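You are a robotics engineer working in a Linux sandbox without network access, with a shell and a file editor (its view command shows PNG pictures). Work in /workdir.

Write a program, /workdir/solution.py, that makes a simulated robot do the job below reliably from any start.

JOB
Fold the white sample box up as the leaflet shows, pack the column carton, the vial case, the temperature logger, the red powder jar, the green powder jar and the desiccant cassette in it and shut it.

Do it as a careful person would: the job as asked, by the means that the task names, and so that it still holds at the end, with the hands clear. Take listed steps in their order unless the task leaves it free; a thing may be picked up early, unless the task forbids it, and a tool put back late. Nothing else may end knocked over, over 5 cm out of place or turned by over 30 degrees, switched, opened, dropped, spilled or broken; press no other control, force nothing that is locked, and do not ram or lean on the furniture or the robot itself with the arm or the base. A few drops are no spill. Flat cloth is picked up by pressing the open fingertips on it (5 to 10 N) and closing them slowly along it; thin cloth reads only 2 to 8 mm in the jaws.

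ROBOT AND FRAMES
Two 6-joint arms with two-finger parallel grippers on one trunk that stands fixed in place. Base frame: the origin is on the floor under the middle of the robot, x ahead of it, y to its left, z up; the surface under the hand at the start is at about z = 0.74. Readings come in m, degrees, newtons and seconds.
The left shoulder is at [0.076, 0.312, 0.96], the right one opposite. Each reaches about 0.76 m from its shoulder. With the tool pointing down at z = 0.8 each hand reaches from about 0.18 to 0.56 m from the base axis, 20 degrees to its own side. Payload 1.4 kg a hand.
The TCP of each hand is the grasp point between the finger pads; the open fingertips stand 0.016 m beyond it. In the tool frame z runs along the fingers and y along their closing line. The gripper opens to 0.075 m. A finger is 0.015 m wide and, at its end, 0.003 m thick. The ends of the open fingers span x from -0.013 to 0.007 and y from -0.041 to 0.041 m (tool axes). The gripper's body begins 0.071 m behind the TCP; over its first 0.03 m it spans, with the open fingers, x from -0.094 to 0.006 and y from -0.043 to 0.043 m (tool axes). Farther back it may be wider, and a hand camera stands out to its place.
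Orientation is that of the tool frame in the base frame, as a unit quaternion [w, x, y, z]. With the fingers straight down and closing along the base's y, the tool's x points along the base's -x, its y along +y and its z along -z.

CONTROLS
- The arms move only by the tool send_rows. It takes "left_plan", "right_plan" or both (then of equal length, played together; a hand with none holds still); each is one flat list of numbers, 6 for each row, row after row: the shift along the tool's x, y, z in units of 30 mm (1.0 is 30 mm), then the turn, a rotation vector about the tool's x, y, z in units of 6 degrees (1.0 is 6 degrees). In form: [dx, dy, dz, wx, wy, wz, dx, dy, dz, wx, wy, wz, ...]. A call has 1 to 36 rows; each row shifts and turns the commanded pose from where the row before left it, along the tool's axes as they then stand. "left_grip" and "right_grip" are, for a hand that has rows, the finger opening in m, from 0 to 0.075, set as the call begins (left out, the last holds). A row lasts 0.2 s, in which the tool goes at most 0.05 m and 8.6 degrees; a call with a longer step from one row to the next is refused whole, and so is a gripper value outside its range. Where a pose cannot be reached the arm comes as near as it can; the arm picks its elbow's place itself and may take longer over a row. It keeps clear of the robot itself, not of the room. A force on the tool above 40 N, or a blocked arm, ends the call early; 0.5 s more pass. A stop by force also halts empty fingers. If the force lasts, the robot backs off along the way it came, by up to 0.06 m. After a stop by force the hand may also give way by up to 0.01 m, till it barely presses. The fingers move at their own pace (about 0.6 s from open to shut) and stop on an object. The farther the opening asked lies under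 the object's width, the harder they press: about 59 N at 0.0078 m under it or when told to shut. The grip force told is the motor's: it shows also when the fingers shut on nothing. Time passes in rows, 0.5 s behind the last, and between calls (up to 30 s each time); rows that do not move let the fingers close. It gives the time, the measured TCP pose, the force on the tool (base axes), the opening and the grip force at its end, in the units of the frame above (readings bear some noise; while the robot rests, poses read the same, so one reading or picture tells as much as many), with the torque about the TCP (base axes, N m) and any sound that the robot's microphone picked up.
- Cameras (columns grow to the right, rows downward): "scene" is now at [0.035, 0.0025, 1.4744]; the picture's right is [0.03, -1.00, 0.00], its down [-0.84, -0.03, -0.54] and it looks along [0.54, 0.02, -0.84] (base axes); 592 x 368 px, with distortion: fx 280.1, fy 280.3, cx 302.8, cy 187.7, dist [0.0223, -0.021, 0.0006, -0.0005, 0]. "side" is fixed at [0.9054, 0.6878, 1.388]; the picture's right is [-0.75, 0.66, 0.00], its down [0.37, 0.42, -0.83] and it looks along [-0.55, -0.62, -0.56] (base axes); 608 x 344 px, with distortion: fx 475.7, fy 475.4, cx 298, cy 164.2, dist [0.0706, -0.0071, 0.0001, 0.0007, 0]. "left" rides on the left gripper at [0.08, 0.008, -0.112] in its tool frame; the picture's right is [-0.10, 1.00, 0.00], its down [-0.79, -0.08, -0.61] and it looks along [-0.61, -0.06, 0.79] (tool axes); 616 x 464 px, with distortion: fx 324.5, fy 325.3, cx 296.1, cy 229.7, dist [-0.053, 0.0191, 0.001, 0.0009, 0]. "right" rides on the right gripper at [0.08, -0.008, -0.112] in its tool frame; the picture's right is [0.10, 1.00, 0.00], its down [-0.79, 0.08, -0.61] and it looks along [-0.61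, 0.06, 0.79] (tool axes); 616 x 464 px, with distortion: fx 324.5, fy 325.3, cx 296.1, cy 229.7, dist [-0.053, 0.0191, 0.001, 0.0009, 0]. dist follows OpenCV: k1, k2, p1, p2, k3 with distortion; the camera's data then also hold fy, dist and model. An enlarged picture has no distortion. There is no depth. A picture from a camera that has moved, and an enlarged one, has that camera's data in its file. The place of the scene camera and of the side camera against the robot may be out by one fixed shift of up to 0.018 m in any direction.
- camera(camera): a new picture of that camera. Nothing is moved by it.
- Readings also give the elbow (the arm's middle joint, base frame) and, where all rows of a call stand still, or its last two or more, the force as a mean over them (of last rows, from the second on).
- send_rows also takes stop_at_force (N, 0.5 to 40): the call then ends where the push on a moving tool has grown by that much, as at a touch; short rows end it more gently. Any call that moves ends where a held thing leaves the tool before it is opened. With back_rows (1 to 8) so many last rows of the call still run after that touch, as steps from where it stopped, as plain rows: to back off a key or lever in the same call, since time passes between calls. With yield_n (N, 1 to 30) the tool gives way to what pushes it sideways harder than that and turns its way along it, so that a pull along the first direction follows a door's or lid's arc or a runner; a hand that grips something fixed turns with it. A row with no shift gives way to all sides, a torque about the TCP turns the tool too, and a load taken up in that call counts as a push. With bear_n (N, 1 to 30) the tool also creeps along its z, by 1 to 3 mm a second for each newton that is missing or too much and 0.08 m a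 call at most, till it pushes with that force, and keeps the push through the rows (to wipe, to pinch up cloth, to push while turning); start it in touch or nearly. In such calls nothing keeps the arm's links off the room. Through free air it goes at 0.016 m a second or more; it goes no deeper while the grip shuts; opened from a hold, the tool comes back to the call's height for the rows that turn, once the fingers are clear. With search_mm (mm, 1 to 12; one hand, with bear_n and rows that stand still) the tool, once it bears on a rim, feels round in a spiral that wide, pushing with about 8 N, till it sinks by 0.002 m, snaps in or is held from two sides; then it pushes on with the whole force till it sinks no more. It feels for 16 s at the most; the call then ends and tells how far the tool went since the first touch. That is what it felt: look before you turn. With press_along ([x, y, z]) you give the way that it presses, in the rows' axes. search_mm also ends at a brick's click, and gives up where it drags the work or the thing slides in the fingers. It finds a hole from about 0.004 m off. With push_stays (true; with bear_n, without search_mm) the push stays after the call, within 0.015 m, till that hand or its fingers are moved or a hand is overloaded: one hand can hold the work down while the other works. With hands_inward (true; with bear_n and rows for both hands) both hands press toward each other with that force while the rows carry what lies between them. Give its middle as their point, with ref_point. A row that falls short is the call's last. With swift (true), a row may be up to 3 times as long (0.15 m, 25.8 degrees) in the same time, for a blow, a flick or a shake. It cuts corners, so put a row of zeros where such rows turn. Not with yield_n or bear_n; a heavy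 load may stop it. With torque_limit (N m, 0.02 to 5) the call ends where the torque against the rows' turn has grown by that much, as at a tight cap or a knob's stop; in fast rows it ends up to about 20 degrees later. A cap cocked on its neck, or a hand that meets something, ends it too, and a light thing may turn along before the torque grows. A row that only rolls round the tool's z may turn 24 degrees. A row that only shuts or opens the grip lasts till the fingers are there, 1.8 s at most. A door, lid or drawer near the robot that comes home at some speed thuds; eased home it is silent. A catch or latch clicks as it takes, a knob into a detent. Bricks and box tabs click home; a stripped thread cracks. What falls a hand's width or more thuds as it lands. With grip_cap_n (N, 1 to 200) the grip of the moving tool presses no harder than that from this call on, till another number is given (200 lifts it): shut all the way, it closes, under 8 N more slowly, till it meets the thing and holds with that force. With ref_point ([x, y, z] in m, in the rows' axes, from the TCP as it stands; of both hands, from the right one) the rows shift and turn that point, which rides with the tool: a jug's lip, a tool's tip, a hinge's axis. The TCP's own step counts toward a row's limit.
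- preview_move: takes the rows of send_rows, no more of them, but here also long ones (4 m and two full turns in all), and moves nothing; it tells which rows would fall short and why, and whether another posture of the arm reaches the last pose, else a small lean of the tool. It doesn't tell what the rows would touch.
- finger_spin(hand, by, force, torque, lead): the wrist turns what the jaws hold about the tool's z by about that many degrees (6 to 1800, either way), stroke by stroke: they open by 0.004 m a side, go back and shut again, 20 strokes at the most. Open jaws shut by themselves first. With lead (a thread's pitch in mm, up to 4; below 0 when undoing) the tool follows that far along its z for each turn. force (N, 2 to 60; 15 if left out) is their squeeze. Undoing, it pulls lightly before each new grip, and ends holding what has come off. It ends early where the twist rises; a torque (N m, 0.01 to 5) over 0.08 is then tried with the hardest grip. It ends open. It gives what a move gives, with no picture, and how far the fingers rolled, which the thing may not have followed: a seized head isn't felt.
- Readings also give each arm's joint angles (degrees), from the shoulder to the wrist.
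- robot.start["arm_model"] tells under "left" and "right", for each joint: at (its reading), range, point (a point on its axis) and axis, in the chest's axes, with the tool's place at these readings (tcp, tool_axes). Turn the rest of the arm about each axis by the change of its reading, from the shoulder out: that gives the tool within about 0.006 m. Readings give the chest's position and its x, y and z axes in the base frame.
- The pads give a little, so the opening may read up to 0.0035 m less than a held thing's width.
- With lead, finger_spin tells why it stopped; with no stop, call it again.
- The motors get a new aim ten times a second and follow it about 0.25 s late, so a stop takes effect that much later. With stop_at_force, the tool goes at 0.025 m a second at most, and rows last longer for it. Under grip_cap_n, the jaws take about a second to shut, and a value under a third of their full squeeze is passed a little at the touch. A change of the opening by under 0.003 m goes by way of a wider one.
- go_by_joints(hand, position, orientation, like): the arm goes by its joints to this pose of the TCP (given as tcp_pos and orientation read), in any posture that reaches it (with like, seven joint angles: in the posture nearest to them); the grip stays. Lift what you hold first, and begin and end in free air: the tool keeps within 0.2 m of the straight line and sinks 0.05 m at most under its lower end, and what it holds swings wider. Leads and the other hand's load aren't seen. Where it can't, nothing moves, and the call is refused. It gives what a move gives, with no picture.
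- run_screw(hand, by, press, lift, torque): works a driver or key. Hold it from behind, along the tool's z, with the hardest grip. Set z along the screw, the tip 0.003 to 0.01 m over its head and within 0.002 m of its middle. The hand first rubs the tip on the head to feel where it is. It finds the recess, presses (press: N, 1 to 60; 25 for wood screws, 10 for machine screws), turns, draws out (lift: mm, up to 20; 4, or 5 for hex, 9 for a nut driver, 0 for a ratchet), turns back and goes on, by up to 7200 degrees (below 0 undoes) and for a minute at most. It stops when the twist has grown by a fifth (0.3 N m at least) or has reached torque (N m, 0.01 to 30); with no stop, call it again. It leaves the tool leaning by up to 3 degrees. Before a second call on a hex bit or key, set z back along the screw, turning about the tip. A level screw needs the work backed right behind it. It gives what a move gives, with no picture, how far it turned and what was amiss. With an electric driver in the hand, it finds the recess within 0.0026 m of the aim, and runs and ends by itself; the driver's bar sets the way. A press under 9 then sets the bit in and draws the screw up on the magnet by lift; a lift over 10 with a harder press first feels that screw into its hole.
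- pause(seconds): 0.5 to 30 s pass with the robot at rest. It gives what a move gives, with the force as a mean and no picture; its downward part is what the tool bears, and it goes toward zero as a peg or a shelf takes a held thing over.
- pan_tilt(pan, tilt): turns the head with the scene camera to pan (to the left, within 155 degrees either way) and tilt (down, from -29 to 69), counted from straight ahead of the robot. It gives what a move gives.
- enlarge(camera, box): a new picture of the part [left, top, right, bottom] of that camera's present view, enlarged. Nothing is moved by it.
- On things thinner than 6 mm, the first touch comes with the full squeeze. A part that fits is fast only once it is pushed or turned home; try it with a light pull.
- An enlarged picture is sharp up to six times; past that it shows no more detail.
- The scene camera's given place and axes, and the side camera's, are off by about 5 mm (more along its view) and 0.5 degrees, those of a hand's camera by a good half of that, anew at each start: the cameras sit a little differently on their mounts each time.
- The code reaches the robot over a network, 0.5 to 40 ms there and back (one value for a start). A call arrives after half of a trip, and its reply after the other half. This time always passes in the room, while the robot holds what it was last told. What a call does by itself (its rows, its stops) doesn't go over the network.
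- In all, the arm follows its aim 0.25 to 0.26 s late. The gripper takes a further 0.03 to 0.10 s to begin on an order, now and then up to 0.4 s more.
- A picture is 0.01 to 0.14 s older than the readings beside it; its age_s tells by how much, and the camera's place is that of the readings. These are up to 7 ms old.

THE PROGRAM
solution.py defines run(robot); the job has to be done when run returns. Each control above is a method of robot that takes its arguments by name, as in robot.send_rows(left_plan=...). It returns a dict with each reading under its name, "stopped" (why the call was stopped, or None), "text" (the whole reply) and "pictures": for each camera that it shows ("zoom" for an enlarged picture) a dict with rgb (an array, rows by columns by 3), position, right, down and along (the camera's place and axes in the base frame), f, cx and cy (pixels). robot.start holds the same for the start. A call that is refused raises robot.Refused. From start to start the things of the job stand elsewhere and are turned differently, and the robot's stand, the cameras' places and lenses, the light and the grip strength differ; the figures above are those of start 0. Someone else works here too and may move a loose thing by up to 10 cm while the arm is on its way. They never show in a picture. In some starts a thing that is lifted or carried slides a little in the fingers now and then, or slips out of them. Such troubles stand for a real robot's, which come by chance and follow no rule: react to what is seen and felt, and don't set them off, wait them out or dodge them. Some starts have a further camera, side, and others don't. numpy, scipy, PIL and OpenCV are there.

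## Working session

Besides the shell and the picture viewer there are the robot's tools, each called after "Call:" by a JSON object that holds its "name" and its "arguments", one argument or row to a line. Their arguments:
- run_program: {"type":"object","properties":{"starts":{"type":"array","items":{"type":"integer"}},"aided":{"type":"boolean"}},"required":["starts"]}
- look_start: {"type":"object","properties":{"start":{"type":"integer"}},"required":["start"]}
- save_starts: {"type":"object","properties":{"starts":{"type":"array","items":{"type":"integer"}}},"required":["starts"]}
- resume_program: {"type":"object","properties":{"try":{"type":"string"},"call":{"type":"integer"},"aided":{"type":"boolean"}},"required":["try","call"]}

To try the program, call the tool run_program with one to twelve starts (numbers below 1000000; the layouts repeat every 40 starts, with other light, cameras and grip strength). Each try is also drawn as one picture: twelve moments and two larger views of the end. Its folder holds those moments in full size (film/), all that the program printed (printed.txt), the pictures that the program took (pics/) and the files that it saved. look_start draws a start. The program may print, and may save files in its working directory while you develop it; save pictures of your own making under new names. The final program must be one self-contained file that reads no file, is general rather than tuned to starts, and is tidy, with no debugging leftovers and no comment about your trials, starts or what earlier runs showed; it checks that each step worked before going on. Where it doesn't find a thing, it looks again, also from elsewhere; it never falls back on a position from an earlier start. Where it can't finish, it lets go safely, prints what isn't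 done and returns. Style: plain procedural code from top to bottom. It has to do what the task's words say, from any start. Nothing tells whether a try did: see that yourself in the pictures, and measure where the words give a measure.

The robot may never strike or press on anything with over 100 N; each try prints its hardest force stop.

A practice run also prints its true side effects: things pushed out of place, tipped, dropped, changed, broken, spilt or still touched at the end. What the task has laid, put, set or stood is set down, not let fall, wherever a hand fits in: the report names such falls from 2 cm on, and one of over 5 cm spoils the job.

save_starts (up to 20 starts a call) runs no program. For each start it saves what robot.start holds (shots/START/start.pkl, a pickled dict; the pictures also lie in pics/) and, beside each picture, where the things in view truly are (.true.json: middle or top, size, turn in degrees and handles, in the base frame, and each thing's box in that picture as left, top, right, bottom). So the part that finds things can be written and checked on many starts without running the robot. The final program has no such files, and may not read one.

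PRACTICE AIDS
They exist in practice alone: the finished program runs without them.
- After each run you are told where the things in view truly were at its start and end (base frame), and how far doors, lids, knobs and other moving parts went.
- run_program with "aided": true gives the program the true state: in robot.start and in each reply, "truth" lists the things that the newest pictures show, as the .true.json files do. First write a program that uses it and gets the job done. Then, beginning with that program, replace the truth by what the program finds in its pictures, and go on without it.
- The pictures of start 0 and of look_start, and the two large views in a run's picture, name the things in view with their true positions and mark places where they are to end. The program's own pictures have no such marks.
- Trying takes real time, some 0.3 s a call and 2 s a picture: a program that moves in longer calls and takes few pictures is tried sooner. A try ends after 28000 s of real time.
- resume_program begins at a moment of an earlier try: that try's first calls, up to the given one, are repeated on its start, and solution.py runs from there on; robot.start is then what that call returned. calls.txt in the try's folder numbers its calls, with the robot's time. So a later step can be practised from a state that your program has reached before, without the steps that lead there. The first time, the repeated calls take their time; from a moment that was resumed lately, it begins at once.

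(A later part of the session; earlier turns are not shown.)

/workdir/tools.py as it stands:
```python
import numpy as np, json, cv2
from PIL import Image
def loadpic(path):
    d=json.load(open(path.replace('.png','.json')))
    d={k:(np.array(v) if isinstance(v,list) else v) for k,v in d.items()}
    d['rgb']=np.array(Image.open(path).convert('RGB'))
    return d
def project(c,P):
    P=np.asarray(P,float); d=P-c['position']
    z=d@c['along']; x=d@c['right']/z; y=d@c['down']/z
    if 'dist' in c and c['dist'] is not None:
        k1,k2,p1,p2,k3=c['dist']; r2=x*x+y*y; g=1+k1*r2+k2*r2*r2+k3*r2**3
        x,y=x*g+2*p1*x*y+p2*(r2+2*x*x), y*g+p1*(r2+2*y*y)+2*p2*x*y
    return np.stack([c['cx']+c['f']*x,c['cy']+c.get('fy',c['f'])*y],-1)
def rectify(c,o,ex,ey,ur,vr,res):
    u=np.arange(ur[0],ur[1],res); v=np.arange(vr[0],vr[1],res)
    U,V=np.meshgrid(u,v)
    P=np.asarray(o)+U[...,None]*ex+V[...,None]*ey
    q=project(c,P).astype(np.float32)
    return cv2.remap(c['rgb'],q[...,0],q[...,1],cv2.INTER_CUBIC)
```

```bash
cd /workdir && cat src/a_core.py src/b_move.py
```

```text
import cv2
import numpy as np
from scipy.ndimage import map_coordinates
from scipy.optimize import least_squares
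from scipy.spatial.transform import Rotation

# ---------------------------------------------------------------- geometry
# Lengths are in mm and angles in degrees. A pose is a pair (position, rotation matrix).

X, Y, Z = np.eye(3)
DOWN = np.diag([-1.0, 1.0, -1.0])
TABLE = 740.0


def vec(*values):
    return np.array(values, float)


def norm(v):
    return float(np.linalg.norm(v))


def unit(v):
    return np.asarray(v, float) / np.linalg.norm(v)


def sin(deg):
    return np.sin(np.radians(deg))


def cos(deg):
    return np.cos(np.radians(deg))


def atan2(y, x):
    return np.degrees(np.arctan2(y, x))


def turn(rotvec):
    """Rotation matrix of a rotation vector in degrees."""
    return cv2.Rodrigues(np.radians(np.asarray(rotvec, float)))[0]


def rotvec(R):
    return np.degrees(Rotation.from_matrix(R).as_rotvec())


def blend(a, b, t):
    return a[0] + (b[0] - a[0]) * t, a[1] @ turn(rotvec(a[1].T @ b[1]) * t)


# ---------------------------------------------------------------- arm model

HANDS = ('left', 'right')
MIRROR = {'left': -1, 'right': 1}
ARM_BASE = {'left': vec(60, 300, 960.1), 'right': vec(60, -300, 960.1)}
UPPER_ARM, FOREARM, FOREARM_BEND, WRIST = 264.0, 252.7, 13.75, 74.0
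WRIST_TO_TCP = vec(44.5, 0, 166.4)
JOINT_RANGE = np.array([[-148, 173], [-88, 118], [2, 175], [-88, 88], [2, 178], [-118, 118]], float)
JOINT_GIVE = vec(0, 0.04, -0.04, 0.65, 0.35, 0)       # degrees per N m, not seen by the encoders
JOINT_STIFFNESS = vec(75, 75, 75, 11, 11, 11)          # N m per radian
JOINT_LAG = vec(0.15, 0.6, 0.45, 0.2, 0.35, 0.28)     # degrees that friction keeps a joint short of its aim


def chain(hand, q):
    """The tool's pose, and a point and the axis of each joint."""
    s = MIRROR[hand]
    R1 = turn(Z * s * q[0])
    shoulder = ARM_BASE[hand] + R1 @ X * 20
    elbow = shoulder + R1 @ vec(sin(q[1]), 0, cos(q[1])) * UPPER_ARM
    slope = q[1] + q[2] - FOREARM_BEND
    knuckle = elbow + R1 @ vec(sin(slope), 0, cos(slope)) * FOREARM
    R4 = R1 @ turn(Y * (q[1] + q[2] + q[3]))
    wrist = knuckle + R4 @ Z * WRIST
    R5 = R4 @ turn(X * s * (q[4] - 90))
    R = R5 @ turn(Z * s * q[5])
    points = np.array([ARM_BASE[hand], shoulder, elbow, knuckle, wrist, wrist])
    axes = np.array([s * Z, R1 @ Y, R1 @ Y, R1 @ Y, s * R4 @ X, s * R5 @ Z])
    return (wrist + R @ WRIST_TO_TCP, R), points, axes


def forward(hand, q):
    return chain(hand, q)[0]


def inverse(hand, pose):
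    """Joint angles for a pose, and the margin left to the joints' ends and to the full stretch."""
    p, R = pose
    s = MIRROR[hand]
    w = p - R @ WRIST_TO_TCP - ARM_BASE[hand]
    swing = atan2(w[1], w[0])
    M = turn(-Z * swing) @ R
    pitch = atan2(M[0, 2], M[2, 2]) % 360
    side = -np.degrees(np.arcsin(np.clip(M[1, 2], -1, 1)))
    N = (turn(Y * pitch) @ turn(X * side)).T @ M
    out = np.hypot(w[0], w[1]) - 20 - WRIST * sin(pitch)
    up = w[2] - WRIST * cos(pitch)
    span = np.hypot(out, up)
    bend = np.degrees(np.arccos(np.clip((span ** 2 - UPPER_ARM ** 2 - FOREARM ** 2) / (2 * UPPER_ARM * FOREARM), -1, 1)))
    q2 = atan2(out, up) - atan2(FOREARM * sin(bend), UPPER_ARM + FOREARM * cos(bend))
    q3 = bend + FOREARM_BEND
    q = vec(s * swing, q2, q3, pitch - q2 - q3, 90 + s * side, s * atan2(N[1, 0], N[0, 0]))
    return q, min(np.min(q - JOINT_RANGE[:, 0]), np.min(JOINT_RANGE[:, 1] - q), UPPER_ARM + FOREARM - span)


def sag(hand, q):
    """How far the arm's own weight bends each joint beyond its reading."""
    (p, R), points, axes = chain(hand, q)
    masses = vec(0, 1.25, 0.85, 0.46, 0.35, 0.75)
    middles = np.vstack([(points[:4] + points[1:5]) / 2, points[4], points[4] + R @ vec(5, 0, 80)])
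    torque = [np.cross(masses[j:] @ (middles[j:] - points[j]), -0.00981 * Z) @ axes[j] for j in range(6)]
    return JOINT_GIVE * torque


# ---------------------------------------------------------------- moving

class Trouble(Exception):
    """A step can't be done."""


TIP = vec(0, 0, 16)
state = {}      # what the program knows of the robot and of the box


def reading(hand):
    reply = state['reply']
    w, x, y, z = reply[hand + '_orientation']
    return np.array(reply[hand + '_tcp_pos']) * 1000, Rotation.from_quat([x, y, z, w]).as_matrix()


def to_true(hand, pose):
    q = inverse(hand, pose)[0]
    p, R = forward(hand, q + state['offsets'][hand] + sag(hand, q))
    return p + state['base_error'][hand], R


def to_read(hand, pose):
    q = inverse(hand, (pose[0] - state['base_error'][hand], pose[1]))[0] - state['offsets'][hand]
    return forward(hand, q - sag(hand, q))


def effort(hand):
    """The torque that each joint exerts beyond its friction."""
    lag = inverse(hand, state['command'][hand])[0] - inverse(hand, reading(hand))[0]
    return np.radians(lag - np.clip(lag, -JOINT_LAG, JOINT_LAG)) * JOINT_STIFFNESS


def where(hand):
    """Where the tool truly is."""
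    return to_true(hand, forward(hand, inverse(hand, reading(hand))[0] - JOINT_GIVE * effort(hand)))


def aim(hand):
    """Where the tool has been told to be."""
    return to_true(hand, state['command'][hand])


def opening(hand):
    return state['reply'][hand + '_opening'] * 1000


def force(hand):
    return np.array(state['reply'][hand + '_ft_force'])


def reachable(hand, poses, margin=3):
    return all(min(inverse(hand, pose)[1], inverse(hand, to_read(hand, pose))[1]) > margin for pose in poses)


def send(plans, grips=None, **options):
    """Play lists of poses (as the motors read them), one list for each hand. False if the move was cut short."""
    count = max(len(plan) for plan in plans.values())
    for first in range(0, count, 36):
        args = {hand + '_grip': float(np.clip(width, 0, 75)) / 1000 for hand, width in (grips or {}).items() if width is not None}
        for hand, plan in plans.items():
            rows = []
            for i in range(first, min(first + 36, count)):
                (p0, R0), (p1, R1) = state['command'][hand], plan[min(i, len(plan) - 1)]
                rows += list(R0.T @ (p1 - p0) / 30) + list(rotvec(R0.T @ R1) / 6)
                state['command'][hand] = p1, R1
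            args[hand + '_plan'] = [float(value) for value in rows]
        reply = state['reply'] = state['robot'].send_rows(**args, **options)
        if reply['stopped'] or 'out of reach' in reply['text']:
            for hand in plans:
                state['command'][hand] = reading(hand)
                state['push'][hand] = np.zeros(6)
                state['lost'][hand] = True
            return False
    return True


def plan(hand, poses, step=40, swivel=7.5):
    """Cut a way through true poses into rows of at most `step` mm and `swivel` degrees."""
    rows, last = [], aim(hand)
    for pose in poses:
        count = max(1, int(np.ceil(max(norm(pose[0] - last[0]) / step, norm(rotvec(last[1].T @ pose[1])) / swivel) - 1e-6)))
        rows += [to_read(hand, blend(last, pose, (i + 1) / count)) for i in range(count)]
        last = pose
    return rows


def move(hand, *poses, step=40, swivel=7.5, grip=None, rest=0, **options):
    rows = plan(hand, poses, step, swivel)
    return send({hand: rows + rows[-1:] * rest}, {hand: grip}, **options)


def shift(hand, by, **options):
    p, R = aim(hand)
    return move(hand, (p + by, R), **options)


def set_grip(hand, width, rows=3, **options):
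    return send({hand: [state['command'][hand]] * rows}, {hand: width}, **options)


def regain(hand):
    """After a move that was cut short, give the arm an absolute aim again."""
    if state['lost'][hand]:
        reply = state['reply']
        state['command'][hand] = reading(hand)
        try:
            state['reply'] = state['robot'].go_by_joints(hand=hand, position=reply[hand + '_tcp_pos'],
                                                         orientation=reply[hand + '_orientation'], like=reply[hand + '_joint angles'])
            state['lost'][hand] = False
        except state['robot'].Refused:
            pass


def by_joints(hand, pose):
    """Poses on the way to a pose, evenly spaced in the joints."""
    q0, q1 = inverse(hand, aim(hand))[0], inverse(hand, pose)[0]
    return [forward(hand, q0 + (q1 - q0) * t) for t in (0.25, 0.5, 0.75)] + [pose]


def swing(hand, pose, **options):
    regain(hand)
    return move(hand, *by_joints(hand, pose), **options)


def arrive(hand, *poses, step=40, swivel=7.5, grip=None, within=1.2, tries=3):
    """Move through free air and end exactly at the last pose, leading each joint by its friction."""
    rows = plan(hand, poses, step, swivel)
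    goal = inverse(hand, rows[-1])[0]
    now = inverse(hand, reading(hand))[0]
    lead = np.zeros(6)
    for row in rows:
        q = inverse(hand, row)[0]
        lead = np.where(np.abs(q - now) > 0.15, np.sign(q - now) * JOINT_LAG, lead)
        now = np.where(np.abs(q - now) > 0.15, q, now)
    if not send({hand: rows + [forward(hand, goal + lead)] * 2}, {hand: grip}):
        return False
    for _ in range(tries):
        p, R = where(hand)
        if norm(p - poses[-1][0]) < within and norm(rotvec(R.T @ poses[-1][1])) < within / 2:
            break
        miss = goal - inverse(hand, reading(hand))[0]
        lead = np.where(np.abs(miss) < 0.1, lead, np.where(miss * lead > 0, lead + miss * 0.8, np.sign(miss) * JOINT_LAG * 0.7))
        if not send({hand: [forward(hand, goal + lead)] * 2}):
            return False
    return True


def wrench(R, push, point=TIP, torque=(0, 0, 0)):
    """A push (N) at a point of the tool, as a force and a torque (N m) about the TCP."""
    return np.concatenate([push, np.cross(R @ point / 1000, push) + torque])


def loaded(hand, pose, load):
    """The aim that makes the soft arm, held up at this pose, exert a wrench."""
    q = inverse(hand, pose)[0]
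    (p, R), points, axes = chain(hand, q)
    torque = np.sum(axes * (np.cross((p - points) / 1000, load[:3]) + load[3:]), 1)
    return forward(hand, q + np.degrees(torque / JOINT_STIFFNESS) + JOINT_GIVE * torque)


def glide_rows(hand, poses, pushes=None, step=4, swivel=4):
    """Rows that follow poses closely and push on the way as given; each joint is led by its friction."""
    pushes = np.atleast_2d(np.zeros(3) if pushes is None else np.asarray(pushes, float))
    pushes = [push if len(push) == 6 else wrench(pose[1], push) for pose, push in zip(poses, np.broadcast_to(pushes, (len(poses), pushes.shape[1])))]
    last, before, rows = where(hand), state['push'][hand], []
    lead = np.clip(inverse(hand, state['command'][hand])[0] - inverse(hand, reading(hand))[0], -JOINT_LAG, JOINT_LAG) * (norm(before) == 0)
    q = inverse(hand, last)[0]
    for pose, push in zip(poses, pushes):
        need = max(norm(pose[0] - last[0]) / step, norm(rotvec(last[1].T @ pose[1])) / swivel, norm(push - before) / 4)
        count = max(1, int(np.ceil(need - 1e-6)))
        for i in range(1, count + 1):
            here = blend(last, pose, i / count)
            change = inverse(hand, here)[0] - q
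            q = q + change
            lead = np.clip(lead + 4 * change, -JOINT_LAG, JOINT_LAG)
            bearing = loaded(hand, here, before + (push - before) * i / count)
            rows.append(forward(hand, inverse(hand, bearing)[0] + lead))
        last, before = pose, push
    state['push'][hand] = np.array(before)
    return plan(hand, rows, step=max(step, 20) + 10)


def glide(hand, poses, pushes=None, step=4, swivel=4, grip=None, rest=1, **options):
    rows = glide_rows(hand, poses, pushes, step, swivel)
    return send({hand: rows + rows[-1:] * rest}, {hand: grip}, **options)


def park_pose(hand):
    return vec(130, -540 * MIRROR[hand], 1000), turn(-Z * 60 * MIRROR[hand]) @ DOWN


def park(*hands):
    """Swing hands out of the scene camera's view."""
    for hand in hands:
        regain(hand)
    send({hand: plan(hand, by_joints(hand, park_pose(hand))) for hand in hands})


def begin(robot):
    start = robot.start
    state.update(robot=robot, reply=start, offsets={}, base_error={}, mount={}, mount_error={}, command={}, push={}, lost={})
    for hand in HANDS:
        state['command'][hand] = p, _ = reading(hand)
        state['lost'][hand] = False
        state['push'][hand] = np.zeros(6)
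        state['offsets'][hand] = np.zeros(6)
        state['base_error'][hand] = np.zeros(3)
        state['mount_error'][hand] = np.zeros(6)
        R = Rotation.from_matrix(np.array(start['arm_model'][hand]['tool_axes']).T).as_matrix()
        at, axes = given_pose(start['pictures'][hand])
        state['mount'][hand] = R.T @ (at - p), R.T @ axes
    state['scene_error'] = np.zeros(6)
```

```bash
cd /workdir && cat src/c_cam.py src/e_box.py dev.py cr.py e13.py e16.py
```

```text
# ---------------------------------------------------------------- cameras
# A view is a dict with a picture, its lens and the camera's true pose (columns: right, down, along).

def given_pose(picture):
    axes = np.array([picture['right'], picture['down'], picture['along']], float).T
    return np.array(picture['position']) * 1000, Rotation.from_matrix(axes).as_matrix()


def compose(a, b):
    return a[0] + a[1] @ b[0], a[1] @ b[1]


def invert(a):
    return -a[1].T @ a[0], a[1].T


def nudged(pose, change):
    """A pose shifted and turned along its own axes."""
    return compose(pose, (change[:3], turn(change[3:])))


def difference(a, b):
    """The change that takes pose a to pose b."""
    p, R = compose(invert(a), b)
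    return np.concatenate([p, rotvec(R)])


def make_view(picture, pose):
    rgb = np.asarray(picture['rgb'])
    dist = picture.get('dist')
    return dict(rgb=rgb, gray=cv2.GaussianBlur(rgb.astype(np.float32).mean(2), (0, 0), 0.7), pose=pose,
                f=vec(picture['f'], picture.get('fy') or picture['f']), centre=vec(picture['cx'], picture['cy']),
                dist=np.zeros(5) if dist is None else np.asarray(dist, float))


def hand_camera_pose(hand, tool, error=None):
    return nudged(compose(tool, state['mount'][hand]), state['mount_error'][hand] if error is None else error)


def hand_view(hand):
    picture = state['robot'].camera(camera=hand)['pictures'][hand]
    read = compose(given_pose(picture), invert(state['mount'][hand]))
    view = make_view(picture, hand_camera_pose(hand, to_true(hand, read)))
    view.update(hand=hand, read=read)
    return view


def scene_view(points=None):
    """The scene camera's picture, enlarged round some points if they are given."""
    if points is None:
        picture = state['robot'].camera(camera='scene')['pictures']['scene']
        view = state['scene'] = make_view(picture, nudged(given_pose(picture), state['scene_error']))
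    else:
        height, width = state['scene']['gray'].shape
        pixels = project(state['scene'], points)
        low, high = pixels.min(0), pixels.max(0)
        half = np.minimum(max(high[0] - low[0], (high[1] - low[1]) * width / height) / 2 * vec(1, height / width), vec(width, height) / 2)
        middle = np.clip((low + high) / 2, half, vec(width, height) - half)
        box = [int(v) for v in np.concatenate([middle - half, middle + half])]
        picture = state['robot'].enlarge(camera='scene', box=box)['pictures']['zoom']
        view = make_view(picture, nudged(given_pose(picture), state['scene_error']))
    view['given'] = given_pose(picture)
    return view


def project(view, points, pose=None):
    at, axes = view['pose'] if pose is None else pose
    local = (np.asarray(points, float) - at) @ axes
    depth = np.maximum(local[..., 2], 10)
    x, y = np.clip(local[..., 0] / depth, -3, 3), np.clip(local[..., 1] / depth, -3, 3)
    k1, k2, p1, p2, k3 = view['dist']
    r2 = np.minimum(x * x + y * y, 2.5)
    gain = 1 + r2 * (k1 + r2 * (k2 + r2 * k3))
    bent = np.stack([x * gain + 2 * p1 * x * y + p2 * (r2 + 2 * x * x), y * gain + p1 * (r2 + 2 * y * y) + 2 * p2 * x * y], -1)
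    return view['centre'] + view['f'] * bent


def overhead(view, image, corner, shape, size, height):
    """An image of the view laid flat on the level plane at `height`: rows run along x, columns along y."""
    rows, columns = np.mgrid[:shape[0], :shape[1]]
    points = np.stack([corner[0] + rows * size, corner[1] + columns * size, np.full(shape, height)], -1)
    pixels = project(view, points).astype(np.float32)
    limit = vec(image.shape[1], image.shape[0]) - 2
    seen = np.all((pixels > 1) & (pixels < limit), -1) & ((points - view['pose'][0]) @ view['pose'][1][:, 2] > 30)
    return cv2.remap(image, pixels[..., 0], pixels[..., 1], cv2.INTER_LINEAR, borderMode=cv2.BORDER_REPLICATE), seen


# ---------------------------------------------------------------- the box as hinged panels

SIDES = {'near': -1, 'far': 1}


def both_halves(half):
    return half + [(-x, y) for x, y in half[::-1]]


def panel_table():
    """For each panel: its parent, a point of its crease, the way outward from it, and its outline in the flat blank."""
    panels = {'bottom': (None, (0, 0), (0, 1), both_halves([(101.5, -86.6), (101.5, 86.6)])),
              'front wall': ('bottom', (0, 86.6), (0, 1), both_halves([(103, 86.6), (103, 134.6)])),
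              'wall top': ('front wall', (0, 134.6), (0, 1), both_halves([(103, 134.6), (99.1, 141.4)])),
              'inner wall': ('wall top', (0, 141.4), (0, 1),
                             both_halves([(99.1, 141.4), (96.2, 186.7), (73, 186.7), (72, 189.7), (40, 189.7), (39, 186.7)])),
              'back wall': ('bottom', (0, -86.6), (0, -1), both_halves([(103, -86.6), (103, -135.1)])),
              'lid': ('back wall', (0, -135.1), (0, -1), both_halves([(98.2, -135.1), (98.2, -297.4)])),
              'lid flap': ('lid', (0, -297.4), (0, -1), both_halves([(92.1, -297.4), (92.1, -302.2), (80.8, -340.4)]))}
    for side, s in SIDES.items():
        for name, parent, crease, out, outline in (
                ('wall', 'bottom', (101.5, 0), (1, 0), [(101.5, -83.1), (150, -83.1), (150, 83.1), (101.5, 83.1)]),
                ('front ear', side + ' wall', (126.5, 83.1), (0, 1), [(105, 83.1), (148.1, 83.1), (148.1, 122.1), (138.1, 142.2), (105, 142.2)]),
                ('back ear', side + ' wall', (126.5, -83.1), (0, -1), [(105, -83.1), (148.1, -83.1), (148.1, -121), (138, -140.9), (105, -140.9)]),
                ('wing', 'lid', (98.2, -232), (1, 0), [(98.2, -143), (109.2, -146.1), (125, -163.2), (137.4, -186.6), (137.4, -278.3), (98.2, -293.8)])):
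            panels[side + ' ' + name] = parent, (s * crease[0], crease[1]), (s * out[0], out[1]), [(s * x, y) for x, y in outline]
    return {name: (parent, vec(*crease, CARD / 2), vec(*out, 0), np.array([(x, y, CARD / 2) for x, y in outline]))
            for name, (parent, crease, out, outline) in panels.items()}


PANELS = panel_table()


def panel_pose(name, place=None, angles=None):
    """The pose that takes a panel's points in the flat blank to where they are now."""
    parent, crease, out, _ = PANELS[name]
    if parent is None:
        return box_pose(state['place'] if place is None else place)
    R = turn(np.cross(out, Z) * (state['angles'] if angles is None else angles)[name])
    return compose(panel_pose(parent, place, angles), (crease - R @ crease, R))


def on_box(*point):
    p, B = box_pose(state['place'])
    return p + B @ vec(*point)


def box_axes():
    return box_pose(state['place'])[1]


# ================================================================ DEV ONLY
import pickle as _pk, time as _tm, os as _os, glob as _gl
np.set_printoptions(suppress=True, linewidth=200, precision=1)
_LOG = open('log.txt', 'w')
def log(*a):
    _LOG.write(' '.join(str(x) for x in a) + '\n'); _LOG.flush()
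_SHORT = {'right side': 'nS', 'left side': 'fS', 'right front ear': 'nFE', 'left front ear': 'fFE', 'right back ear': 'nBE', 'left back ear': 'fBE', 'front wall': 'F', 'wall top': 'T', 'inner wall': 'I', 'back wall': 'B', 'lid': 'L', 'right lid wing': 'nW', 'left lid wing': 'fW', 'lid flap': 'LF'}
_DEV = dict(calls=0, truth=[], pics=0)
class _Proxy:
    def __init__(self, robot):
        self._r = robot; self.start = robot.start; self.Refused = robot.Refused
        _DEV['truth'] = robot.start.get('truth') or []
    def __getattr__(self, name):
        f = getattr(self._r, name)
        def g(**kw):
            try: r = f(**kw)
            except self.Refused as e:
                log('  REFUSED', name, e); raise
            finally: _DEV['calls'] += 1
            if r.get('truth'): _DEV['truth'] = r['truth']
            if name in ('send_rows', 'go_by_joints'):
                extra = [l for l in r['text'].split('\n') if not l.startswith(('stop', 't:', 'left_', 'right_', 'chest', 'head', 'left joints', 'right joints'))]
                if extra: log('  #%d TEXT' % _DEV['calls'], extra)
                if r['stopped']: log('  #%d STOP' % _DEV['calls'], r['stopped'])
            return r
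        return g
def true_place():
    for t in _DEV['truth']:
        if t['name'] == 'white sample box':
            return vec(t['centre'][0] * 1000, t['centre'][1] * 1000, (t['yaw']) % 360 - 180)
def true_angles():
    known = state.setdefault('_angles', {k: 0.0 for k in _SHORT.values()})
    known.update({_SHORT[t['name'][17:]]: t['now'] for t in _DEV['truth'] if 'now' in t and t['name'][17:] in _SHORT})
    return known
def tinfo():
    seen = [_SHORT.get(t['name'][17:]) for t in _DEV['truth']]
    out = ' '.join(('%s=%.0f' if kv[0] in seen else '%s~%.0f') % kv for kv in true_angles().items() if abs(kv[1]) > 0.6)
    for t in _DEV['truth']:
        if t['name'] == 'white sample box': out += ' box %s' % true_place() + (' tilt %s' % t['tilt'] if t['tilt'] else '')
    return out
def show(hand, tag='', local=(0, 0, 16)):
    c, B = box_pose(state['place']); p, R = where(hand); r = state['reply']; a = aim(hand)
    log('#%d' % _DEV['calls'], tag, hand[0], 'tip', B.T @ (p + R @ vec(*local) - c), 'lag', B.T @ (p - a[0]), B.T @ rotvec(R @ a[1].T), 'F', wrist_force(hand), 'o %.1f g %.0f |' % (opening(hand), r[hand + '_grip_force']), tinfo())
def checkpoint(name):
    _pk.dump(({k: v for k, v in state.items() if k not in ('robot', 'reply')}, _DEV['calls']), open('ck_%s.pkl' % name, 'wb'))
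    log('CHECKPOINT', name, 'call', _DEV['calls'], 't', state['reply']['t'], tinfo())
def restore(robot, run, name):
    s, _DEV['calls'] = _pk.load(open('/workdir/runs/%s/ck_%s.pkl' % (run, name), 'rb'))
    state['push'] = {h: np.zeros(6) for h in HANDS}; state.update(s); state['push'] = {h: np.resize(np.append(v, np.zeros(3)), 6) for h, v in state['push'].items()}; state['robot'] = robot; state['reply'] = robot.start
def snap(cam, pt=(0, 0, 0), half=150):
    c, B = box_pose(state['place']); P = c + B @ vec(*pt)
    if cam in HANDS: return state['robot'].camera(camera=cam)
    pts = P + np.array([[x, y, z] for x in (-1, 1) for y in (-1, 1) for z in (-0.3, 0.3)]) * half
    if cam == 'scene': return scene_view(pts)
    v = state['side']; q = project(v, pts); H, W = v['gray'].shape
    lo, hi = q.min(0), q.max(0); hw = min(max(hi[0] - lo[0], (hi[1] - lo[1]) * W / H) / 2 * 0.8, W / 2); hh = hw * H / W
    m = np.clip((lo + hi) / 2, (hw, hh), (W - hw, H - hh))
    return state['robot'].enlarge(camera='side', box=[int(m[0] - hw), int(m[1] - hh), int(m[0] + hw), int(m[1] + hh)])
def at(pt, R, local=(0, 0, 16)):
    c, B = box_pose(state['place']); R = B @ R
    return c + B @ vec(*pt) - R @ vec(*local), R
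def tool(spin, lean=0, toward=0):
    """box-frame orientation: spin about z, then top of the tool leans `lean` deg toward azimuth `toward`"""
    return turn(vec(-sin(toward), cos(toward), 0) * lean) @ turn(Z * spin) @ DOWN
def margin(hand, pose): return inverse(hand, to_read(hand, pose))[1]
def bx(v): return box_pose(state['place'])[1] @ vec(*v)
def tip(hand, local=(0, 0, 16)):
    c, B = box_pose(state['place']); p, R = where(hand); return B.T @ (p + R @ vec(*local) - c)
def wrist_force(hand):
    """sideways force that the tips exert, from the lag of the soft wrist joints (box axes)"""
    q = inverse(hand, reading(hand))[0]; dq = inverse(hand, state['command'][hand])[0] - q
    (p, R), pts, ax = chain(hand, q)
    J = np.cross(ax, (p + R @ Z * 16 - pts) / 1000); w = 1 / (np.radians(JOINT_LAG) * JOINT_STIFFNESS + 0.02)
    F = np.linalg.lstsq(J * w[:, None], np.radians(dq) * JOINT_STIFFNESS * w, rcond=None)[0]
    return box_pose(state['place'])[1].T @ F
_LONG = dict(nS='near wall', fS='far wall', nFE='near front ear', fFE='far front ear', nBE='near back ear', fBE='far back ear', F='front wall', T='wall top', I='inner wall', B='back wall', L='lid', nW='near wing', fW='far wing', LF='lid flap')
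def sync():
    if true_place() is not None: state['place'] = true_place() + (0, 0.7, 0.3)
    state['angles'] = {_LONG[k]: v for k, v in true_angles().items()}
WIDTH = {'near wall': 48.5, 'far wall': 48.5, 'near wing': 39.2, 'far wing': 39.2, 'lid flap': 43.0, 'inner wall': 45.3}
class Cr:
    def __init__(s, name, hand='right', along=None, side=None):
        s.hand, s.name, s.L = hand, name, WIDTH[name]
        best = None
        for s.side in ((1, -1) if side is None else (side,)):
            for s.along in ((0, -20, 20) if along is None else (along,)):
                s.sync()
                m = min(margin(hand, s.pose(d, w, r)) for d, w, r in ((5, 60, -2), (0, 45, 45), (30, 75, 0), (10, 3, 45)))
                if best is None or min(m, 25) - abs(s.along) / 10 > best[0]: best = min(m, 25) - abs(s.along) / 10, s.side, s.along, m
        _, s.side, s.along, m = best; s.sync(); log('==', name, 'side', s.side, 'along', s.along, 'margin %.0f' % m)
    def sync(s):
        sync(); _, cr, out, _ = PANELS[s.name]; B = box_axes(); s.n = B @ out; s.a = np.cross(s.n, Z); s.h = on_box(cr[0], cr[1], 0) + s.a * s.along
        s.R0 = np.array([np.cross(s.side * s.n, -Z), s.side * s.n, -Z]).T
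        A = state['angles']; s.th = A[s.name] + (A['wall top'] if s.name == 'inner wall' else 0)
    def pose(s, d, w, roll, z=0):
        R = turn(s.a * roll) @ s.R0
        return s.h - s.n * d + Z * (CARD + z) - R @ vec(-3, -s.side * w / 2, 16), R
    def load(s, P, w, N, share=1, H=0): return wrench(P[1], -Z * N + s.n * H, vec(0, -s.side * (w / 2 + 1.5) * share, 16))
    def show(s, tag):
        p, R = where(s.hand); z = (p + R @ vec(0, -s.side * opening(s.hand) / 2, 16))[2] - TABLE; F = bx(wrist_force(s.hand))
        log('#%d' % _DEV['calls'], tag, 'd %.1f z %.1f roll %.1f' % (s.d_now(), z, s.roll_now()), 'H %.1f N %.1f' % (F @ s.n, -F[2]), 'f %.0f' % norm(force(s.hand)), 'o %.1f g %.0f |' % (opening(s.hand), state['reply'][s.hand + '_grip_force']), tinfo())
    def go(s, steps, share=1, H=0, **kw):
        Ps = [s.pose(d, w, roll) for d, w, roll, N in steps]
        return glide(s.hand, Ps, [s.load(P, st[1], st[3], share, H) for P, st in zip(Ps, steps)], **kw)
    def over(s):
        regain(s.hand); P = s.pose(15, 75, 0, 85)
        swing(s.hand, P, grip=75)
    def down(s, d, w, N, roll=-2, share=0.7):
        high = 15 + s.L * sin(min(s.th, 90))
        glide(s.hand, [s.pose(d, w, roll, high), s.pose(d, w, roll, 7)], step=15, swivel=7, grip=w, grip_cap_n=200, rest=0)
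        s.go([(d, w, roll, 0), (d, w, roll, N)], share, rest=0)
    def d_now(s):
        p, R = where(s.hand); return -(p + R @ vec(0, -s.side * opening(s.hand) / 2, 16) - s.h) @ s.n
    def roll_now(s):
        R = where(s.hand)[1]; return atan2(R[:, 2] @ s.n, -R[2, 2])
    def release(s):
        d = s.d_now(); w = opening(s.hand); roll = s.roll_now()
        if w < 60: s.go([(d, 75, roll, 10)], step=9, grip=75, grip_cap_n=200, rest=0)
        e = min(d, 25)
        glide(s.hand, [s.pose(d, 75, roll, 3), s.pose(d, 75, roll * 0.6, 25), s.pose(e, 75, 0, 80)], step=14, swivel=7, grip=75, grip_cap_n=200, rest=0); s.show('out')
        regain(s.hand); s.sync()
    def w_of(s, d, r, height): return d * cos(r) + np.sqrt(max(s.L ** 2 - (height + d * sin(r)) ** 2, 0))
    def A(s, N=24, H=-7, f=18, roll=40):
        log('-- A', N, H, f, roll)
        d = 68 - s.L * cos(s.th); height = s.L * sin(s.th)
        s.down(d, 75, 6, share=0)
        s.go([(d, 68, -2, 6)], share=0, grip=0, grip_cap_n=5, rest=3)
        w = opening(s.hand); d = s.d_now()
        s.go([(d, w, -2.5, N)], share=0.5, H=H, rest=0)
        set_grip(s.hand, 0, rows=2, grip_cap_n=f); s.show('firm')
        for r0, r1 in ((-2, 20), (20, roll)):
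            w = opening(s.hand); d = s.d_now()
            s.go([(d, max(w + s.w_of(d, r, height) - s.w_of(d, r0, height), 3), r, N) for r in np.linspace(r0, r1, 4)[1:]], H=H, rest=0); s.show('roll')
        s.release()
    def close(s, roll, N, H, w_end, f):
        for k in range(5):
            w = opening(s.hand)
            if w < w_end + 4: break
            t = max(w - 18, w_end)
            s.go([(s.d_now(), t, roll, N)], H=H, rest=1, grip=t, grip_cap_n=f); s.show('close')
            if opening(s.hand) > w - 3: break
    def B(s, N=22, H=-6, f=14, roll=30):
        log('-- B', N, H, f, roll)
        d = 69 - s.L * cos(s.th) - 1.3 * sin(s.th); height = s.L * sin(s.th)
        s.down(d, 75, 6, share=0)
        s.go([(d, 75, -2, N)], share=0.8, H=H, rest=0)
        s.go([(d, 67, -2, N)], share=0.8, H=H, grip=0, grip_cap_n=f, rest=2); s.show('firm')
        for r0, r1 in ((-2, roll / 2), (roll / 2, roll)):
            w = opening(s.hand); d = s.d_now()
            s.go([(d, max(w + s.w_of(d, r, height) - s.w_of(d, r0, height), 3), r, N) for r in np.linspace(r0, r1, 3)[1:]], H=H, rest=0); s.show('roll')
        s.close(roll, N, H, 8, f)
        s.release()
    def C(s, N=20, H=-4, f=20, roll=28, w1=16):
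        d = min(69 - s.L * cos(s.th) - 1.3 * sin(s.th), s.L + 3)
        log('-- C', N, H, f, roll, w1)
        s.down(d, 75, 6, share=0)
        s.go([(d, 75, -2, 14), (d, 75, roll, 14)], rest=0); s.show('roll')
        s.close(roll, N, H, w1, f)
        s.release()
def run(robot):
    robot = _Proxy(robot); restore(robot, '008_start17', 'cal')
    for name in ('near wall', 'far wall', 'near wing', 'far wing', 'lid flap', 'inner wall'):
        k = Cr(name); k.over()
        for i in range(5):
            if k.th < 13: k.A()
            elif name == 'inner wall': break
            elif k.th < 55: k.B()
            elif name == 'lid flap': break
            elif k.th < 83: k.C()
        checkpoint(name.replace(' ', '_'))
    park('right')
    snap('scene', (0, -70, 20), 220)
def sh(k, tag):
    p, R = where('right'); A = true_angles(); nm = [a for a, b in _LONG.items() if b == k.name][0]
    zs = [(p + R @ vec(0, s * k.side * opening('right') / 2, 16))[2] - TABLE for s in (-1, 1)]
    log(tag, 'd %.1f zp %.1f ze %.1f r %.1f f %.0f o %.1f g %.0f th %.1f' % (k.d_now(), zs[0], zs[1], k.roll_now(), norm(force('right')), opening('right'), state['reply']['right_grip_force'], A[nm] + (A['T'] if nm == 'I' else 0)), 'box', (true_place() - state['place'])[:2] @ k.n[:2] // 1)
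def run(robot):
    robot = _Proxy(robot); restore(robot, '008_start17', 'cal'); sync()
    for name, N, H, f in (('near wall', 24, -6, 16), ('far wall', 20, -5, 14), ('near wing', 24, -6, 18), ('far wing', 24, -3, 14), ('lid flap', 26, -7, 20), ('inner wall', 24, -6, 16)):
        k = Cr(name); k.over(); log('--', N, H, f)
        d = 68 - k.L
        k.down(d, 75, 6, share=0)
        k.go([(d, 68, -2, 6)], share=0, grip=0, grip_cap_n=5, rest=3)
        w = opening('right'); d = k.d_now()
        k.go([(d, w, -2.5, N)], share=0.5, H=H, rest=1); sh(k, 'press')
        set_grip('right', 0, rows=3, grip_cap_n=f); sh(k, 'firm')
        w0 = opening('right')
        def w_of(r): return d * cos(r) + np.sqrt(max(k.L ** 2 - (d * sin(r)) ** 2, 0))
        for r in (3, 7, 11, 15, 19, 24, 30, 36):
            E = f if r < 20 else f * (1 - (r - 19) / 40)
            k.go([(d, w0 + w_of(r) - w_of(0), r, N if r < 20 else N - (r - 19) / 3)], H=H, rest=0, grip=0, grip_cap_n=max(E - N * sin(r) / 2 + 2 * min(r, 15) / 15, 2)); sh(k, 'r%d' % r)
            if opening('right') < w0 + w_of(r) - w_of(0) - 14: break
        k.release()
```

```bash
cd /workdir && cat src/d_blank.py && cat e5.py && cat off.py mont.py && ls runs && ls start0/pics shots | head -40
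```

```text
# ---------------------------------------------------------------- the flat blank
# Box frame: the origin is on the table under the middle of the bottom, +y points to the front wall.

CARD = 2.6
OUTLINE = [[(0, 186.7), (39, 186.7)], [(40, 189.7), (72, 189.7)], [(73, 186.7), (96.2, 186.7), (99.1, 141.4)],
           [(105, 142.2), (138.1, 142.2), (148.1, 122.1), (148.1, 85)], [(150, 84.6), (150, -84.6)],
           [(148.1, -85), (148.1, -121), (138, -140.9), (105, -140.9)],
           [(109.2, -146.1), (125, -163.2), (137.4, -186.6), (137.4, -278.3), (98.1, -293.8)],
           [(92.1, -302.2), (80.8, -340.4), (0, -340.4)]]


def box_pose(place):
    """The box frame for a place (x, y, turn)."""
    return vec(place[0], place[1], TABLE), turn(Z * place[2])


def outline_points(step):
    """Points on the top edge of the flat blank, and the outward normals there."""
    points, normals = [], []
    for line in OUTLINE:
        for a, b in zip(np.array(line[:-1], float), np.array(line[1:], float)):
            along = unit(b - a)
            for s in np.arange(3, norm(b - a) - 2, step):
                for side in (1, -1):
                    x, y = a + along * s
                    points.append((side * x, y, CARD))
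                    normals.append((-side * along[1], along[0], 0))
    return np.array(points), np.array(normals)


def match_blank(view, middle, spread, turns, size):
    """The place of the flat blank that best fits a picture's edges, and the share of its outline that was found."""
    points, normals = outline_points(size)
    pad = int(380 / size)
    count = np.ceil(np.asarray(spread) / size).astype(int)
    corner = np.asarray(middle[:2], float) - (count + pad) * size
    flat, seen = overhead(view, view['gray'], corner, tuple(2 * (count + pad) + 1), size, TABLE + CARD)
    flat = cv2.GaussianBlur(np.log(np.maximum(flat, 70)), (0, 0), 1.2)
    slope = np.stack(np.gradient(flat), -1)
    slope *= (cv2.erode(seen.astype(np.uint8), np.ones((7, 7))) / (np.linalg.norm(slope, axis=-1) + 0.02))[..., None]
    best = (-1, None)
    for angle in turns:
        R = turn(Z * angle)
        score = np.zeros(2 * count + 1, np.float32)
        for (i, j), normal in zip(np.round(points @ R.T / size)[:, :2].astype(int) + pad, (normals @ R.T)[:, :2]):
            score -= slope[i:i + score.shape[0], j:j + score.shape[1]] @ normal
        peak = np.unravel_index(np.argmax(score), score.shape)
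        if score[peak] > best[0]:
            best = score[peak], vec(*(corner + (np.array(peak) + pad) * size), angle)
    return best[1], best[0] / len(points)


def outline_edges(view, pose, points, normals, reach):
    """Where the picture steps from card to table near the projected outline."""
    pixels = project(view, points, pose)
    along = project(view, points + np.cross(normals, Z), pose) - pixels
    across = np.stack([along[:, 1], -along[:, 0]], 1) / (np.linalg.norm(along, axis=1)[:, None] + 1e-9)
    across *= np.sign(np.sum(across * (project(view, points + normals, pose) - pixels), 1))[:, None]
    steps = np.arange(-reach - 3, reach + 3.01, 0.5)
    probes = pixels[:, None] + steps[None, :, None] * across[:, None]
    levels = map_coordinates(view['gray'], [probes[..., 1], probes[..., 0]], order=1, mode='nearest')
    drop = levels[:, :-2] - levels[:, 2:]
    drop[:, :6] = drop[:, -6:] = 0
    i, k = np.arange(len(points)), np.clip(np.argmax(drop, 1), 6, drop.shape[1] - 7)
    a, b, c = drop[i, k - 1], drop[i, k], drop[i, k + 1]
    offset = steps[k + 1] + 0.5 * np.clip(0.5 * (a - c) / np.minimum(a - 2 * b + c, -1e-6), -1, 1)
    inside, outside = levels[i, k - 4], levels[i, k + 7]
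    found = np.all((pixels > 4) & (pixels < np.array(view['gray'].shape[::-1]) - 5), 1) & ((points - pose[0]) @ pose[1][:, 2] > 50)
    found &= (b > 0.04 * inside) & (outside > 0.4 * inside) & (inside > 110)
    return pixels + offset[:, None] * across, across, found


def sight_blank(view, place, reaches=(12, 8, 5, 3, 2)):
    """The camera's pose in the box frame from the blank's outline, its information matrix, and the count of fitting points."""
    points, normals = outline_points(4)
    first = compose(invert(box_pose(place)), view['pose'])
    prior = np.diag(1 / vec(20, 20, 20, 4, 4, 4) ** 2)
    change = np.zeros(6)
    for reach in np.repeat(reaches, 2):
        edges, across, found = outline_edges(view, nudged(first, change), points, normals, reach)
        scale = max(reach / 4, 0.5)

        def miss(x):
            return np.sum((project(view, points[found], nudged(first, x)) - edges[found]) * across[found], 1)

        for _ in range(4):
            r = miss(change)
            J = np.stack([(miss(change + e * 0.01) - r) / 0.01 for e in np.eye(6)], 1)
            weight = 1 / (1 + (r / scale) ** 2) ** 2 / scale ** 2
            information = J.T @ (J * weight[:, None]) + prior
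            change = change - np.linalg.solve(information, J.T @ (weight * r) + prior @ change)
    return nudged(first, change), information, int(np.sum(np.abs(r) < 1))


def find_blank():
    """Look for the blank with the scene camera."""
    for head in ((-12, 60), (-30, 55), (10, 55)):
        state['reply'] = state['robot'].pan_tilt(pan=head[0], tilt=head[1])
        place, share = match_blank(scene_view(), (430, -170), (220, 300), range(-60, 61, 3), 5)
        if share > 0.3:
            return place
    raise Trouble('the flat box was not found')


def blank_corners(place):
    p, R = box_pose(place)
    return p + np.array([(x, y, 0) for x in (-170, 170) for y in (210, -360)]) @ R.T


def adjust(sightings, place):
    """Fit the arms' errors, the hand cameras' mounts and the blank's place to sightings of the blank."""
    spread = np.concatenate([vec(1.2, 0.8, 0.8, 2, 2, 3.5), vec(2, 2, 4, 0.4, 0.4, 0.3), vec(4, 4, 4)] * 2 + [vec(25, 25, 3)])
    usual = {hand: inverse(hand, (vec(400, -250 * MIRROR[hand], 830), DOWN))[0] for hand in HANDS}
    joints = [inverse(view['hand'], view['read'])[0] for view, _, _ in sightings]
    joints = [q + sag(sighting[0]['hand'], q) for q, sighting in zip(joints, sightings)]
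    roots = [np.linalg.cholesky(np.linalg.inv(np.linalg.inv(information) * 2 + np.diag(vec(0.5, 0.5, 0.5, 0.12, 0.12, 0.12) ** 2))).T
             for _, _, information in sightings]

    def unpack(x):
        return {hand: (own[:6], own[6:12], own[12:] + forward(hand, usual[hand])[0] - forward(hand, usual[hand] + own[:6])[0])
                for hand, own in zip(HANDS, (x[:15], x[15:30]))}

    def misses(x):
        errors, out = unpack(x), []
        for (view, seen, _), q, root in zip(sightings, joints, roots):
            offsets, mount, base = errors[view['hand']]
            p, R = forward(view['hand'], q + offsets)
            camera = hand_camera_pose(view['hand'], (p + base, R), mount)
            out.append(root @ difference(seen, compose(invert(box_pose(place + x[30:])), camera)))
        return np.concatenate(out + [x / spread])

    fit = least_squares(misses, np.zeros(33), loss='soft_l1', f_scale=2, x_scale=spread, xtol=1e-4, ftol=1e-4)
    for hand, errors in unpack(fit.x).items():
        state['offsets'][hand], state['mount_error'][hand], state['base_error'][hand] = errors
    return place + fit.x[30:], np.linalg.norm(fit.fun[:-33].reshape(-1, 6), axis=1)


def looking_pose(hand, target, R, distance):
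    """The tool's pose, turned as R, whose camera sees the target above the fingertips."""
    return target - R @ unit(vec(-0.3, 0, 0.95)) * distance - R @ state['mount'][hand][0], R


def survey(place):
    """Pictures of the blank from several postures of each arm."""
    postures = {'right': [(-25, -10, -60, 0, -170), (-5, 15, 20, -40, -120), (5, -15, -70, 20, -110), (0, -35, 0, 70, -60), (30, 0, 0, 0, 40),
                          (25, -20, 60, 20, 90), (0, -10, 80, 30, 110)],
                'left': [(-15, -10, -120, -10, 100), (-30, -5, -85, 0, 20), (-50, -10, -100, 0, 0), (-20, -25, -30, 40, 90), (-45, 10, -20, -20, 80),
                         (-35, -20, 10, 40, 70)]}
    views = []
    p, B = box_pose(place)
    for hand in ('right', 'left'):
        for lean_x, lean_y, spin, x, y in postures[hand]:
            R = turn(X * lean_x) @ turn(Y * lean_y) @ turn(Z * spin) @ DOWN
            pose = looking_pose(hand, p + B @ vec(x, y, 0), R, 290)
            pose[0][0] = max(pose[0][0], 290)
            pose[0][2] = max(pose[0][2], TABLE + 100)
            toward = unit((ARM_BASE[hand] - pose[0]) * vec(1, 1, 0))
            options = [(pose[0] + toward * back, R) for back in range(0, 121, 20)]
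            pose = next((option for option in options if reachable(hand, [option], 6)), None)
            if pose is not None and swing(hand, pose, rest=2, grip=75):
                views.append(hand_view(hand))
        park(hand)
    return views


def sighting(view, place, spread):
    """Find the blank's outline in a hand camera's picture, up to `spread` mm from where it is expected."""
    view['pose'] = hand_camera_pose(view['hand'], to_true(view['hand'], view['read']))
    turns = 2 * np.arange(-(spread // 10), spread // 10 + 1)
    rough, _ = match_blank(view, place, (spread, spread), place[2] + turns, 3)
    seen, information, count = sight_blank(view, rough)
    return (view, seen, information), count


def calibrate(views, guess):
    """Learn the true errors of the arms and of their cameras. Gives the blank's place and the sightings that agree."""
    place, sightings = guess, []
    for hand in ('right', 'left'):
        own = [view for view in views if view['hand'] == hand]
        first = sorted((sighting(view, place, 60) for view in own), key=lambda found: -found[1])
        sightings += [found for found, count in first[:3] if count > 100]
        if sightings:
            place, _ = adjust(sightings, guess)
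    for limit in (12, 6):
        sightings = [found for found, count in (sighting(view, place, 20) for view in views) if count > 80]
        if not sightings:
            break
        place, misses = adjust(sightings, guess)
        sightings = [found for found, miss in zip(sightings, misses) if miss < limit]
    if sightings:
        place, _ = adjust(sightings, guess)
    return place, sightings
def run(robot):
    robot = _Proxy(robot); begin(robot)
    if 'side' in robot.start['pictures']:
        pic = robot.start['pictures']['side']; state['side'] = make_view(pic, given_pose(pic))
    t0 = _tm.process_time()
    park('left', 'right')
    place = find_blank(); log('coarse', place, true_place(), _tm.process_time() - t0)
    views = survey(place)
    place, sightings = calibrate(views, place); log(len(views), len(sightings), _tm.process_time() - t0)
    place, res = adjust(sightings, place); log('fine', place, true_place(), res, _tm.process_time() - t0)
    for h in HANDS: log(h, np.round(state['offsets'][h], 2).tolist(), state['mount_error'][h], state['base_error'][h])
    view = scene_view(blank_corners(place))
    rough, share = match_blank(view, place, (36, 36), place[2] + np.arange(-8, 9, 2), 3)
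    seen, info, count = sight_blank(view, rough)
    state['scene_error'] = difference(view['given'], compose(box_pose(place), seen)); log('scene', share, count, state['scene_error'])
    state['place'] = place
    scene_view()
    state['reply'] = robot.pause(seconds=0.5)
    checkpoint('cal')
import glob,pickle,os,json
for _f in sorted(glob.glob('/workdir/src/*.py')): exec(compile(open(_f).read(),_f,'exec'))
from tools import loadpic
from PIL import Image
np.set_printoptions(suppress=True,linewidth=200,precision=1)
class _R: pass
def begin_off(start):
    r=_R(); r.start=pickle.load(open(f'/workdir/shots/{start}/start.pkl','rb')); begin(r)
def load_ck(run,name):
    s,_=pickle.load(open(f'/workdir/runs/{run}/ck_{name}.pkl','rb')); state.update(s)
def view_off(path):
    pic=loadpic(path); kind=os.path.basename(path)[4:-4]
    if kind in HANDS:
        read=compose(given_pose(pic),invert(state['mount'][kind]))
        v=make_view(pic,hand_camera_pose(kind,to_true(kind,read))); v.update(hand=kind,read=read)
    else:
        v=make_view(pic,nudged(given_pose(pic),state['scene_error'])); v['given']=given_pose(pic)
    return v
def dots(im,px,col,r=1):
    for q in np.clip(px,-999,9999): cv2.circle(im,(int(round(q[0])),int(round(q[1]))),r,col,-1)
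def grid(ims,cols,path='/workdir/v/a.png',sc=1):
    h=max(i.shape[0] for i in ims); w=max(i.shape[1] for i in ims)
    W=np.zeros((h*((len(ims)+cols-1)//cols),w*cols,3),np.uint8)
    for k,i in enumerate(ims): W[(k//cols)*h:(k//cols)*h+i.shape[0],(k%cols)*w:(k%cols)*w+i.shape[1]]=i
    if sc!=1: W=cv2.resize(W,None,fx=sc,fy=sc,interpolation=cv2.INTER_AREA)
    Image.fromarray(W).save(path)
import sys,glob,os
from PIL import Image,ImageDraw
# usage: mont.py [run dir or -] cols scale names...
d=sys.argv[1]
if d=='-': d=max(glob.glob('/workdir/runs/*/'),key=os.path.getmtime)
cols=int(sys.argv[2]); sc=float(sys.argv[3]); names=sys.argv[4:]
fs=[]
for n in names or ['']:
    fs+=sorted(f for f in glob.glob(f'{d}/pics/{n}*.png') if names or not os.path.basename(f).startswith('000'))
ims=[Image.open(f).convert('RGB') for f in fs]
w=int(max(i.width for i in ims)*sc); h=int(max(i.height for i in ims)*sc)
W=Image.new('RGB',(w*cols,h*((len(ims)+cols-1)//cols)))
for i,(im,f) in enumerate(zip(ims,fs)):
    im=im.resize((int(im.width*sc),int(im.height*sc)),Image.LANCZOS); ImageDraw.Draw(im).text((3,3),os.path.basename(f)[:-4],fill=(255,0,0))
    W.paste(im,((i%cols)*w,(i//cols)*h))
W.save('/workdir/v/a.png'); print(W.size)
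002_start0
003_start0
004_start1
004_start16
005_start1
006_start1
007_start17
008_start17
008_start7
009_start17
010_start17
011_start17
012_start17
013_start17
014_start17
015_start17
016_start17
017_start17
018_start17
019_start17
020_start17
021_start17
022_start17
023_start17
024_start17
025_start17
026_start17
027_start17
shots:
0
1
10
11
12
13
14
15
16
17
18
19
2
3
4
5
6
7
8
9

start0/pics:
000_left.json
000_left.png
000_right.json
000_right.png
000_scene.json
000_scene.png
000_side.json
000_side.png
```

View /workdir/start0/pics/000_scene.png

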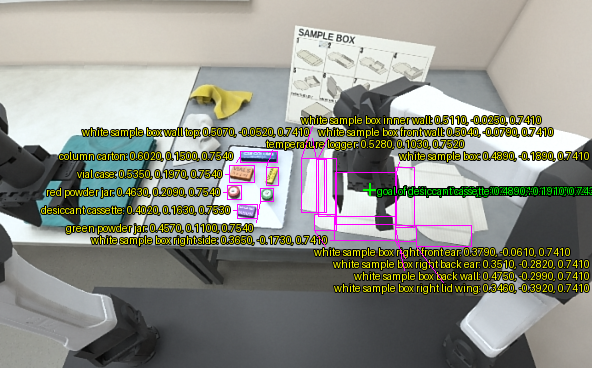

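```bash
cd /workdir && ls runs/002_start0/pics runs/003_start0/pics runs/027_start17/pics runs/027_start17 v | head -120
```

```text
runs/002_start0/pics:
000_left.json
000_left.png
000_right.json
000_right.png
000_scene.json
000_scene.png
000_side.json
000_side.png
002_scene.json
002_scene.png
003_zoom.json
003_zoom.png
004_zoom.json
004_zoom.png
005_zoom.json
005_zoom.png
006_zoom.json
006_zoom.png
007_zoom.json
007_zoom.png
008_zoom.json
008_zoom.png
009_zoom.json
009_zoom.png
010_zoom.json
010_zoom.png
011_zoom.json
011_zoom.png

runs/003_start0/pics:
000_left.json
000_left.png
000_right.json
000_right.png
000_scene.json
000_scene.png
000_side.json
000_side.png
002_zoom.json
002_zoom.png
004_zoom.json
004_zoom.png
008_zoom.json
008_zoom.png
009_right.json
009_right.png

runs/027_start17:
calls.txt
ck_far_wall.pkl
ck_far_wing.pkl
ck_inner_wall.pkl
ck_lid_flap.pkl
ck_near_wall.pkl
ck_near_wing.pkl
film
film.png
log.txt
pics
printed.txt
solution.py

runs/027_start17/pics:
283_zoom.json
283_zoom.png

v:
S17.pkl
a.png
rect.png
scenes0.png
scenes1.png
```

```bash
cd /workdir && python3 mont.py runs/002_start0 3 0.8 003 004 005 006 007 008 009 010 011
```

```text
(1458, 894)
```

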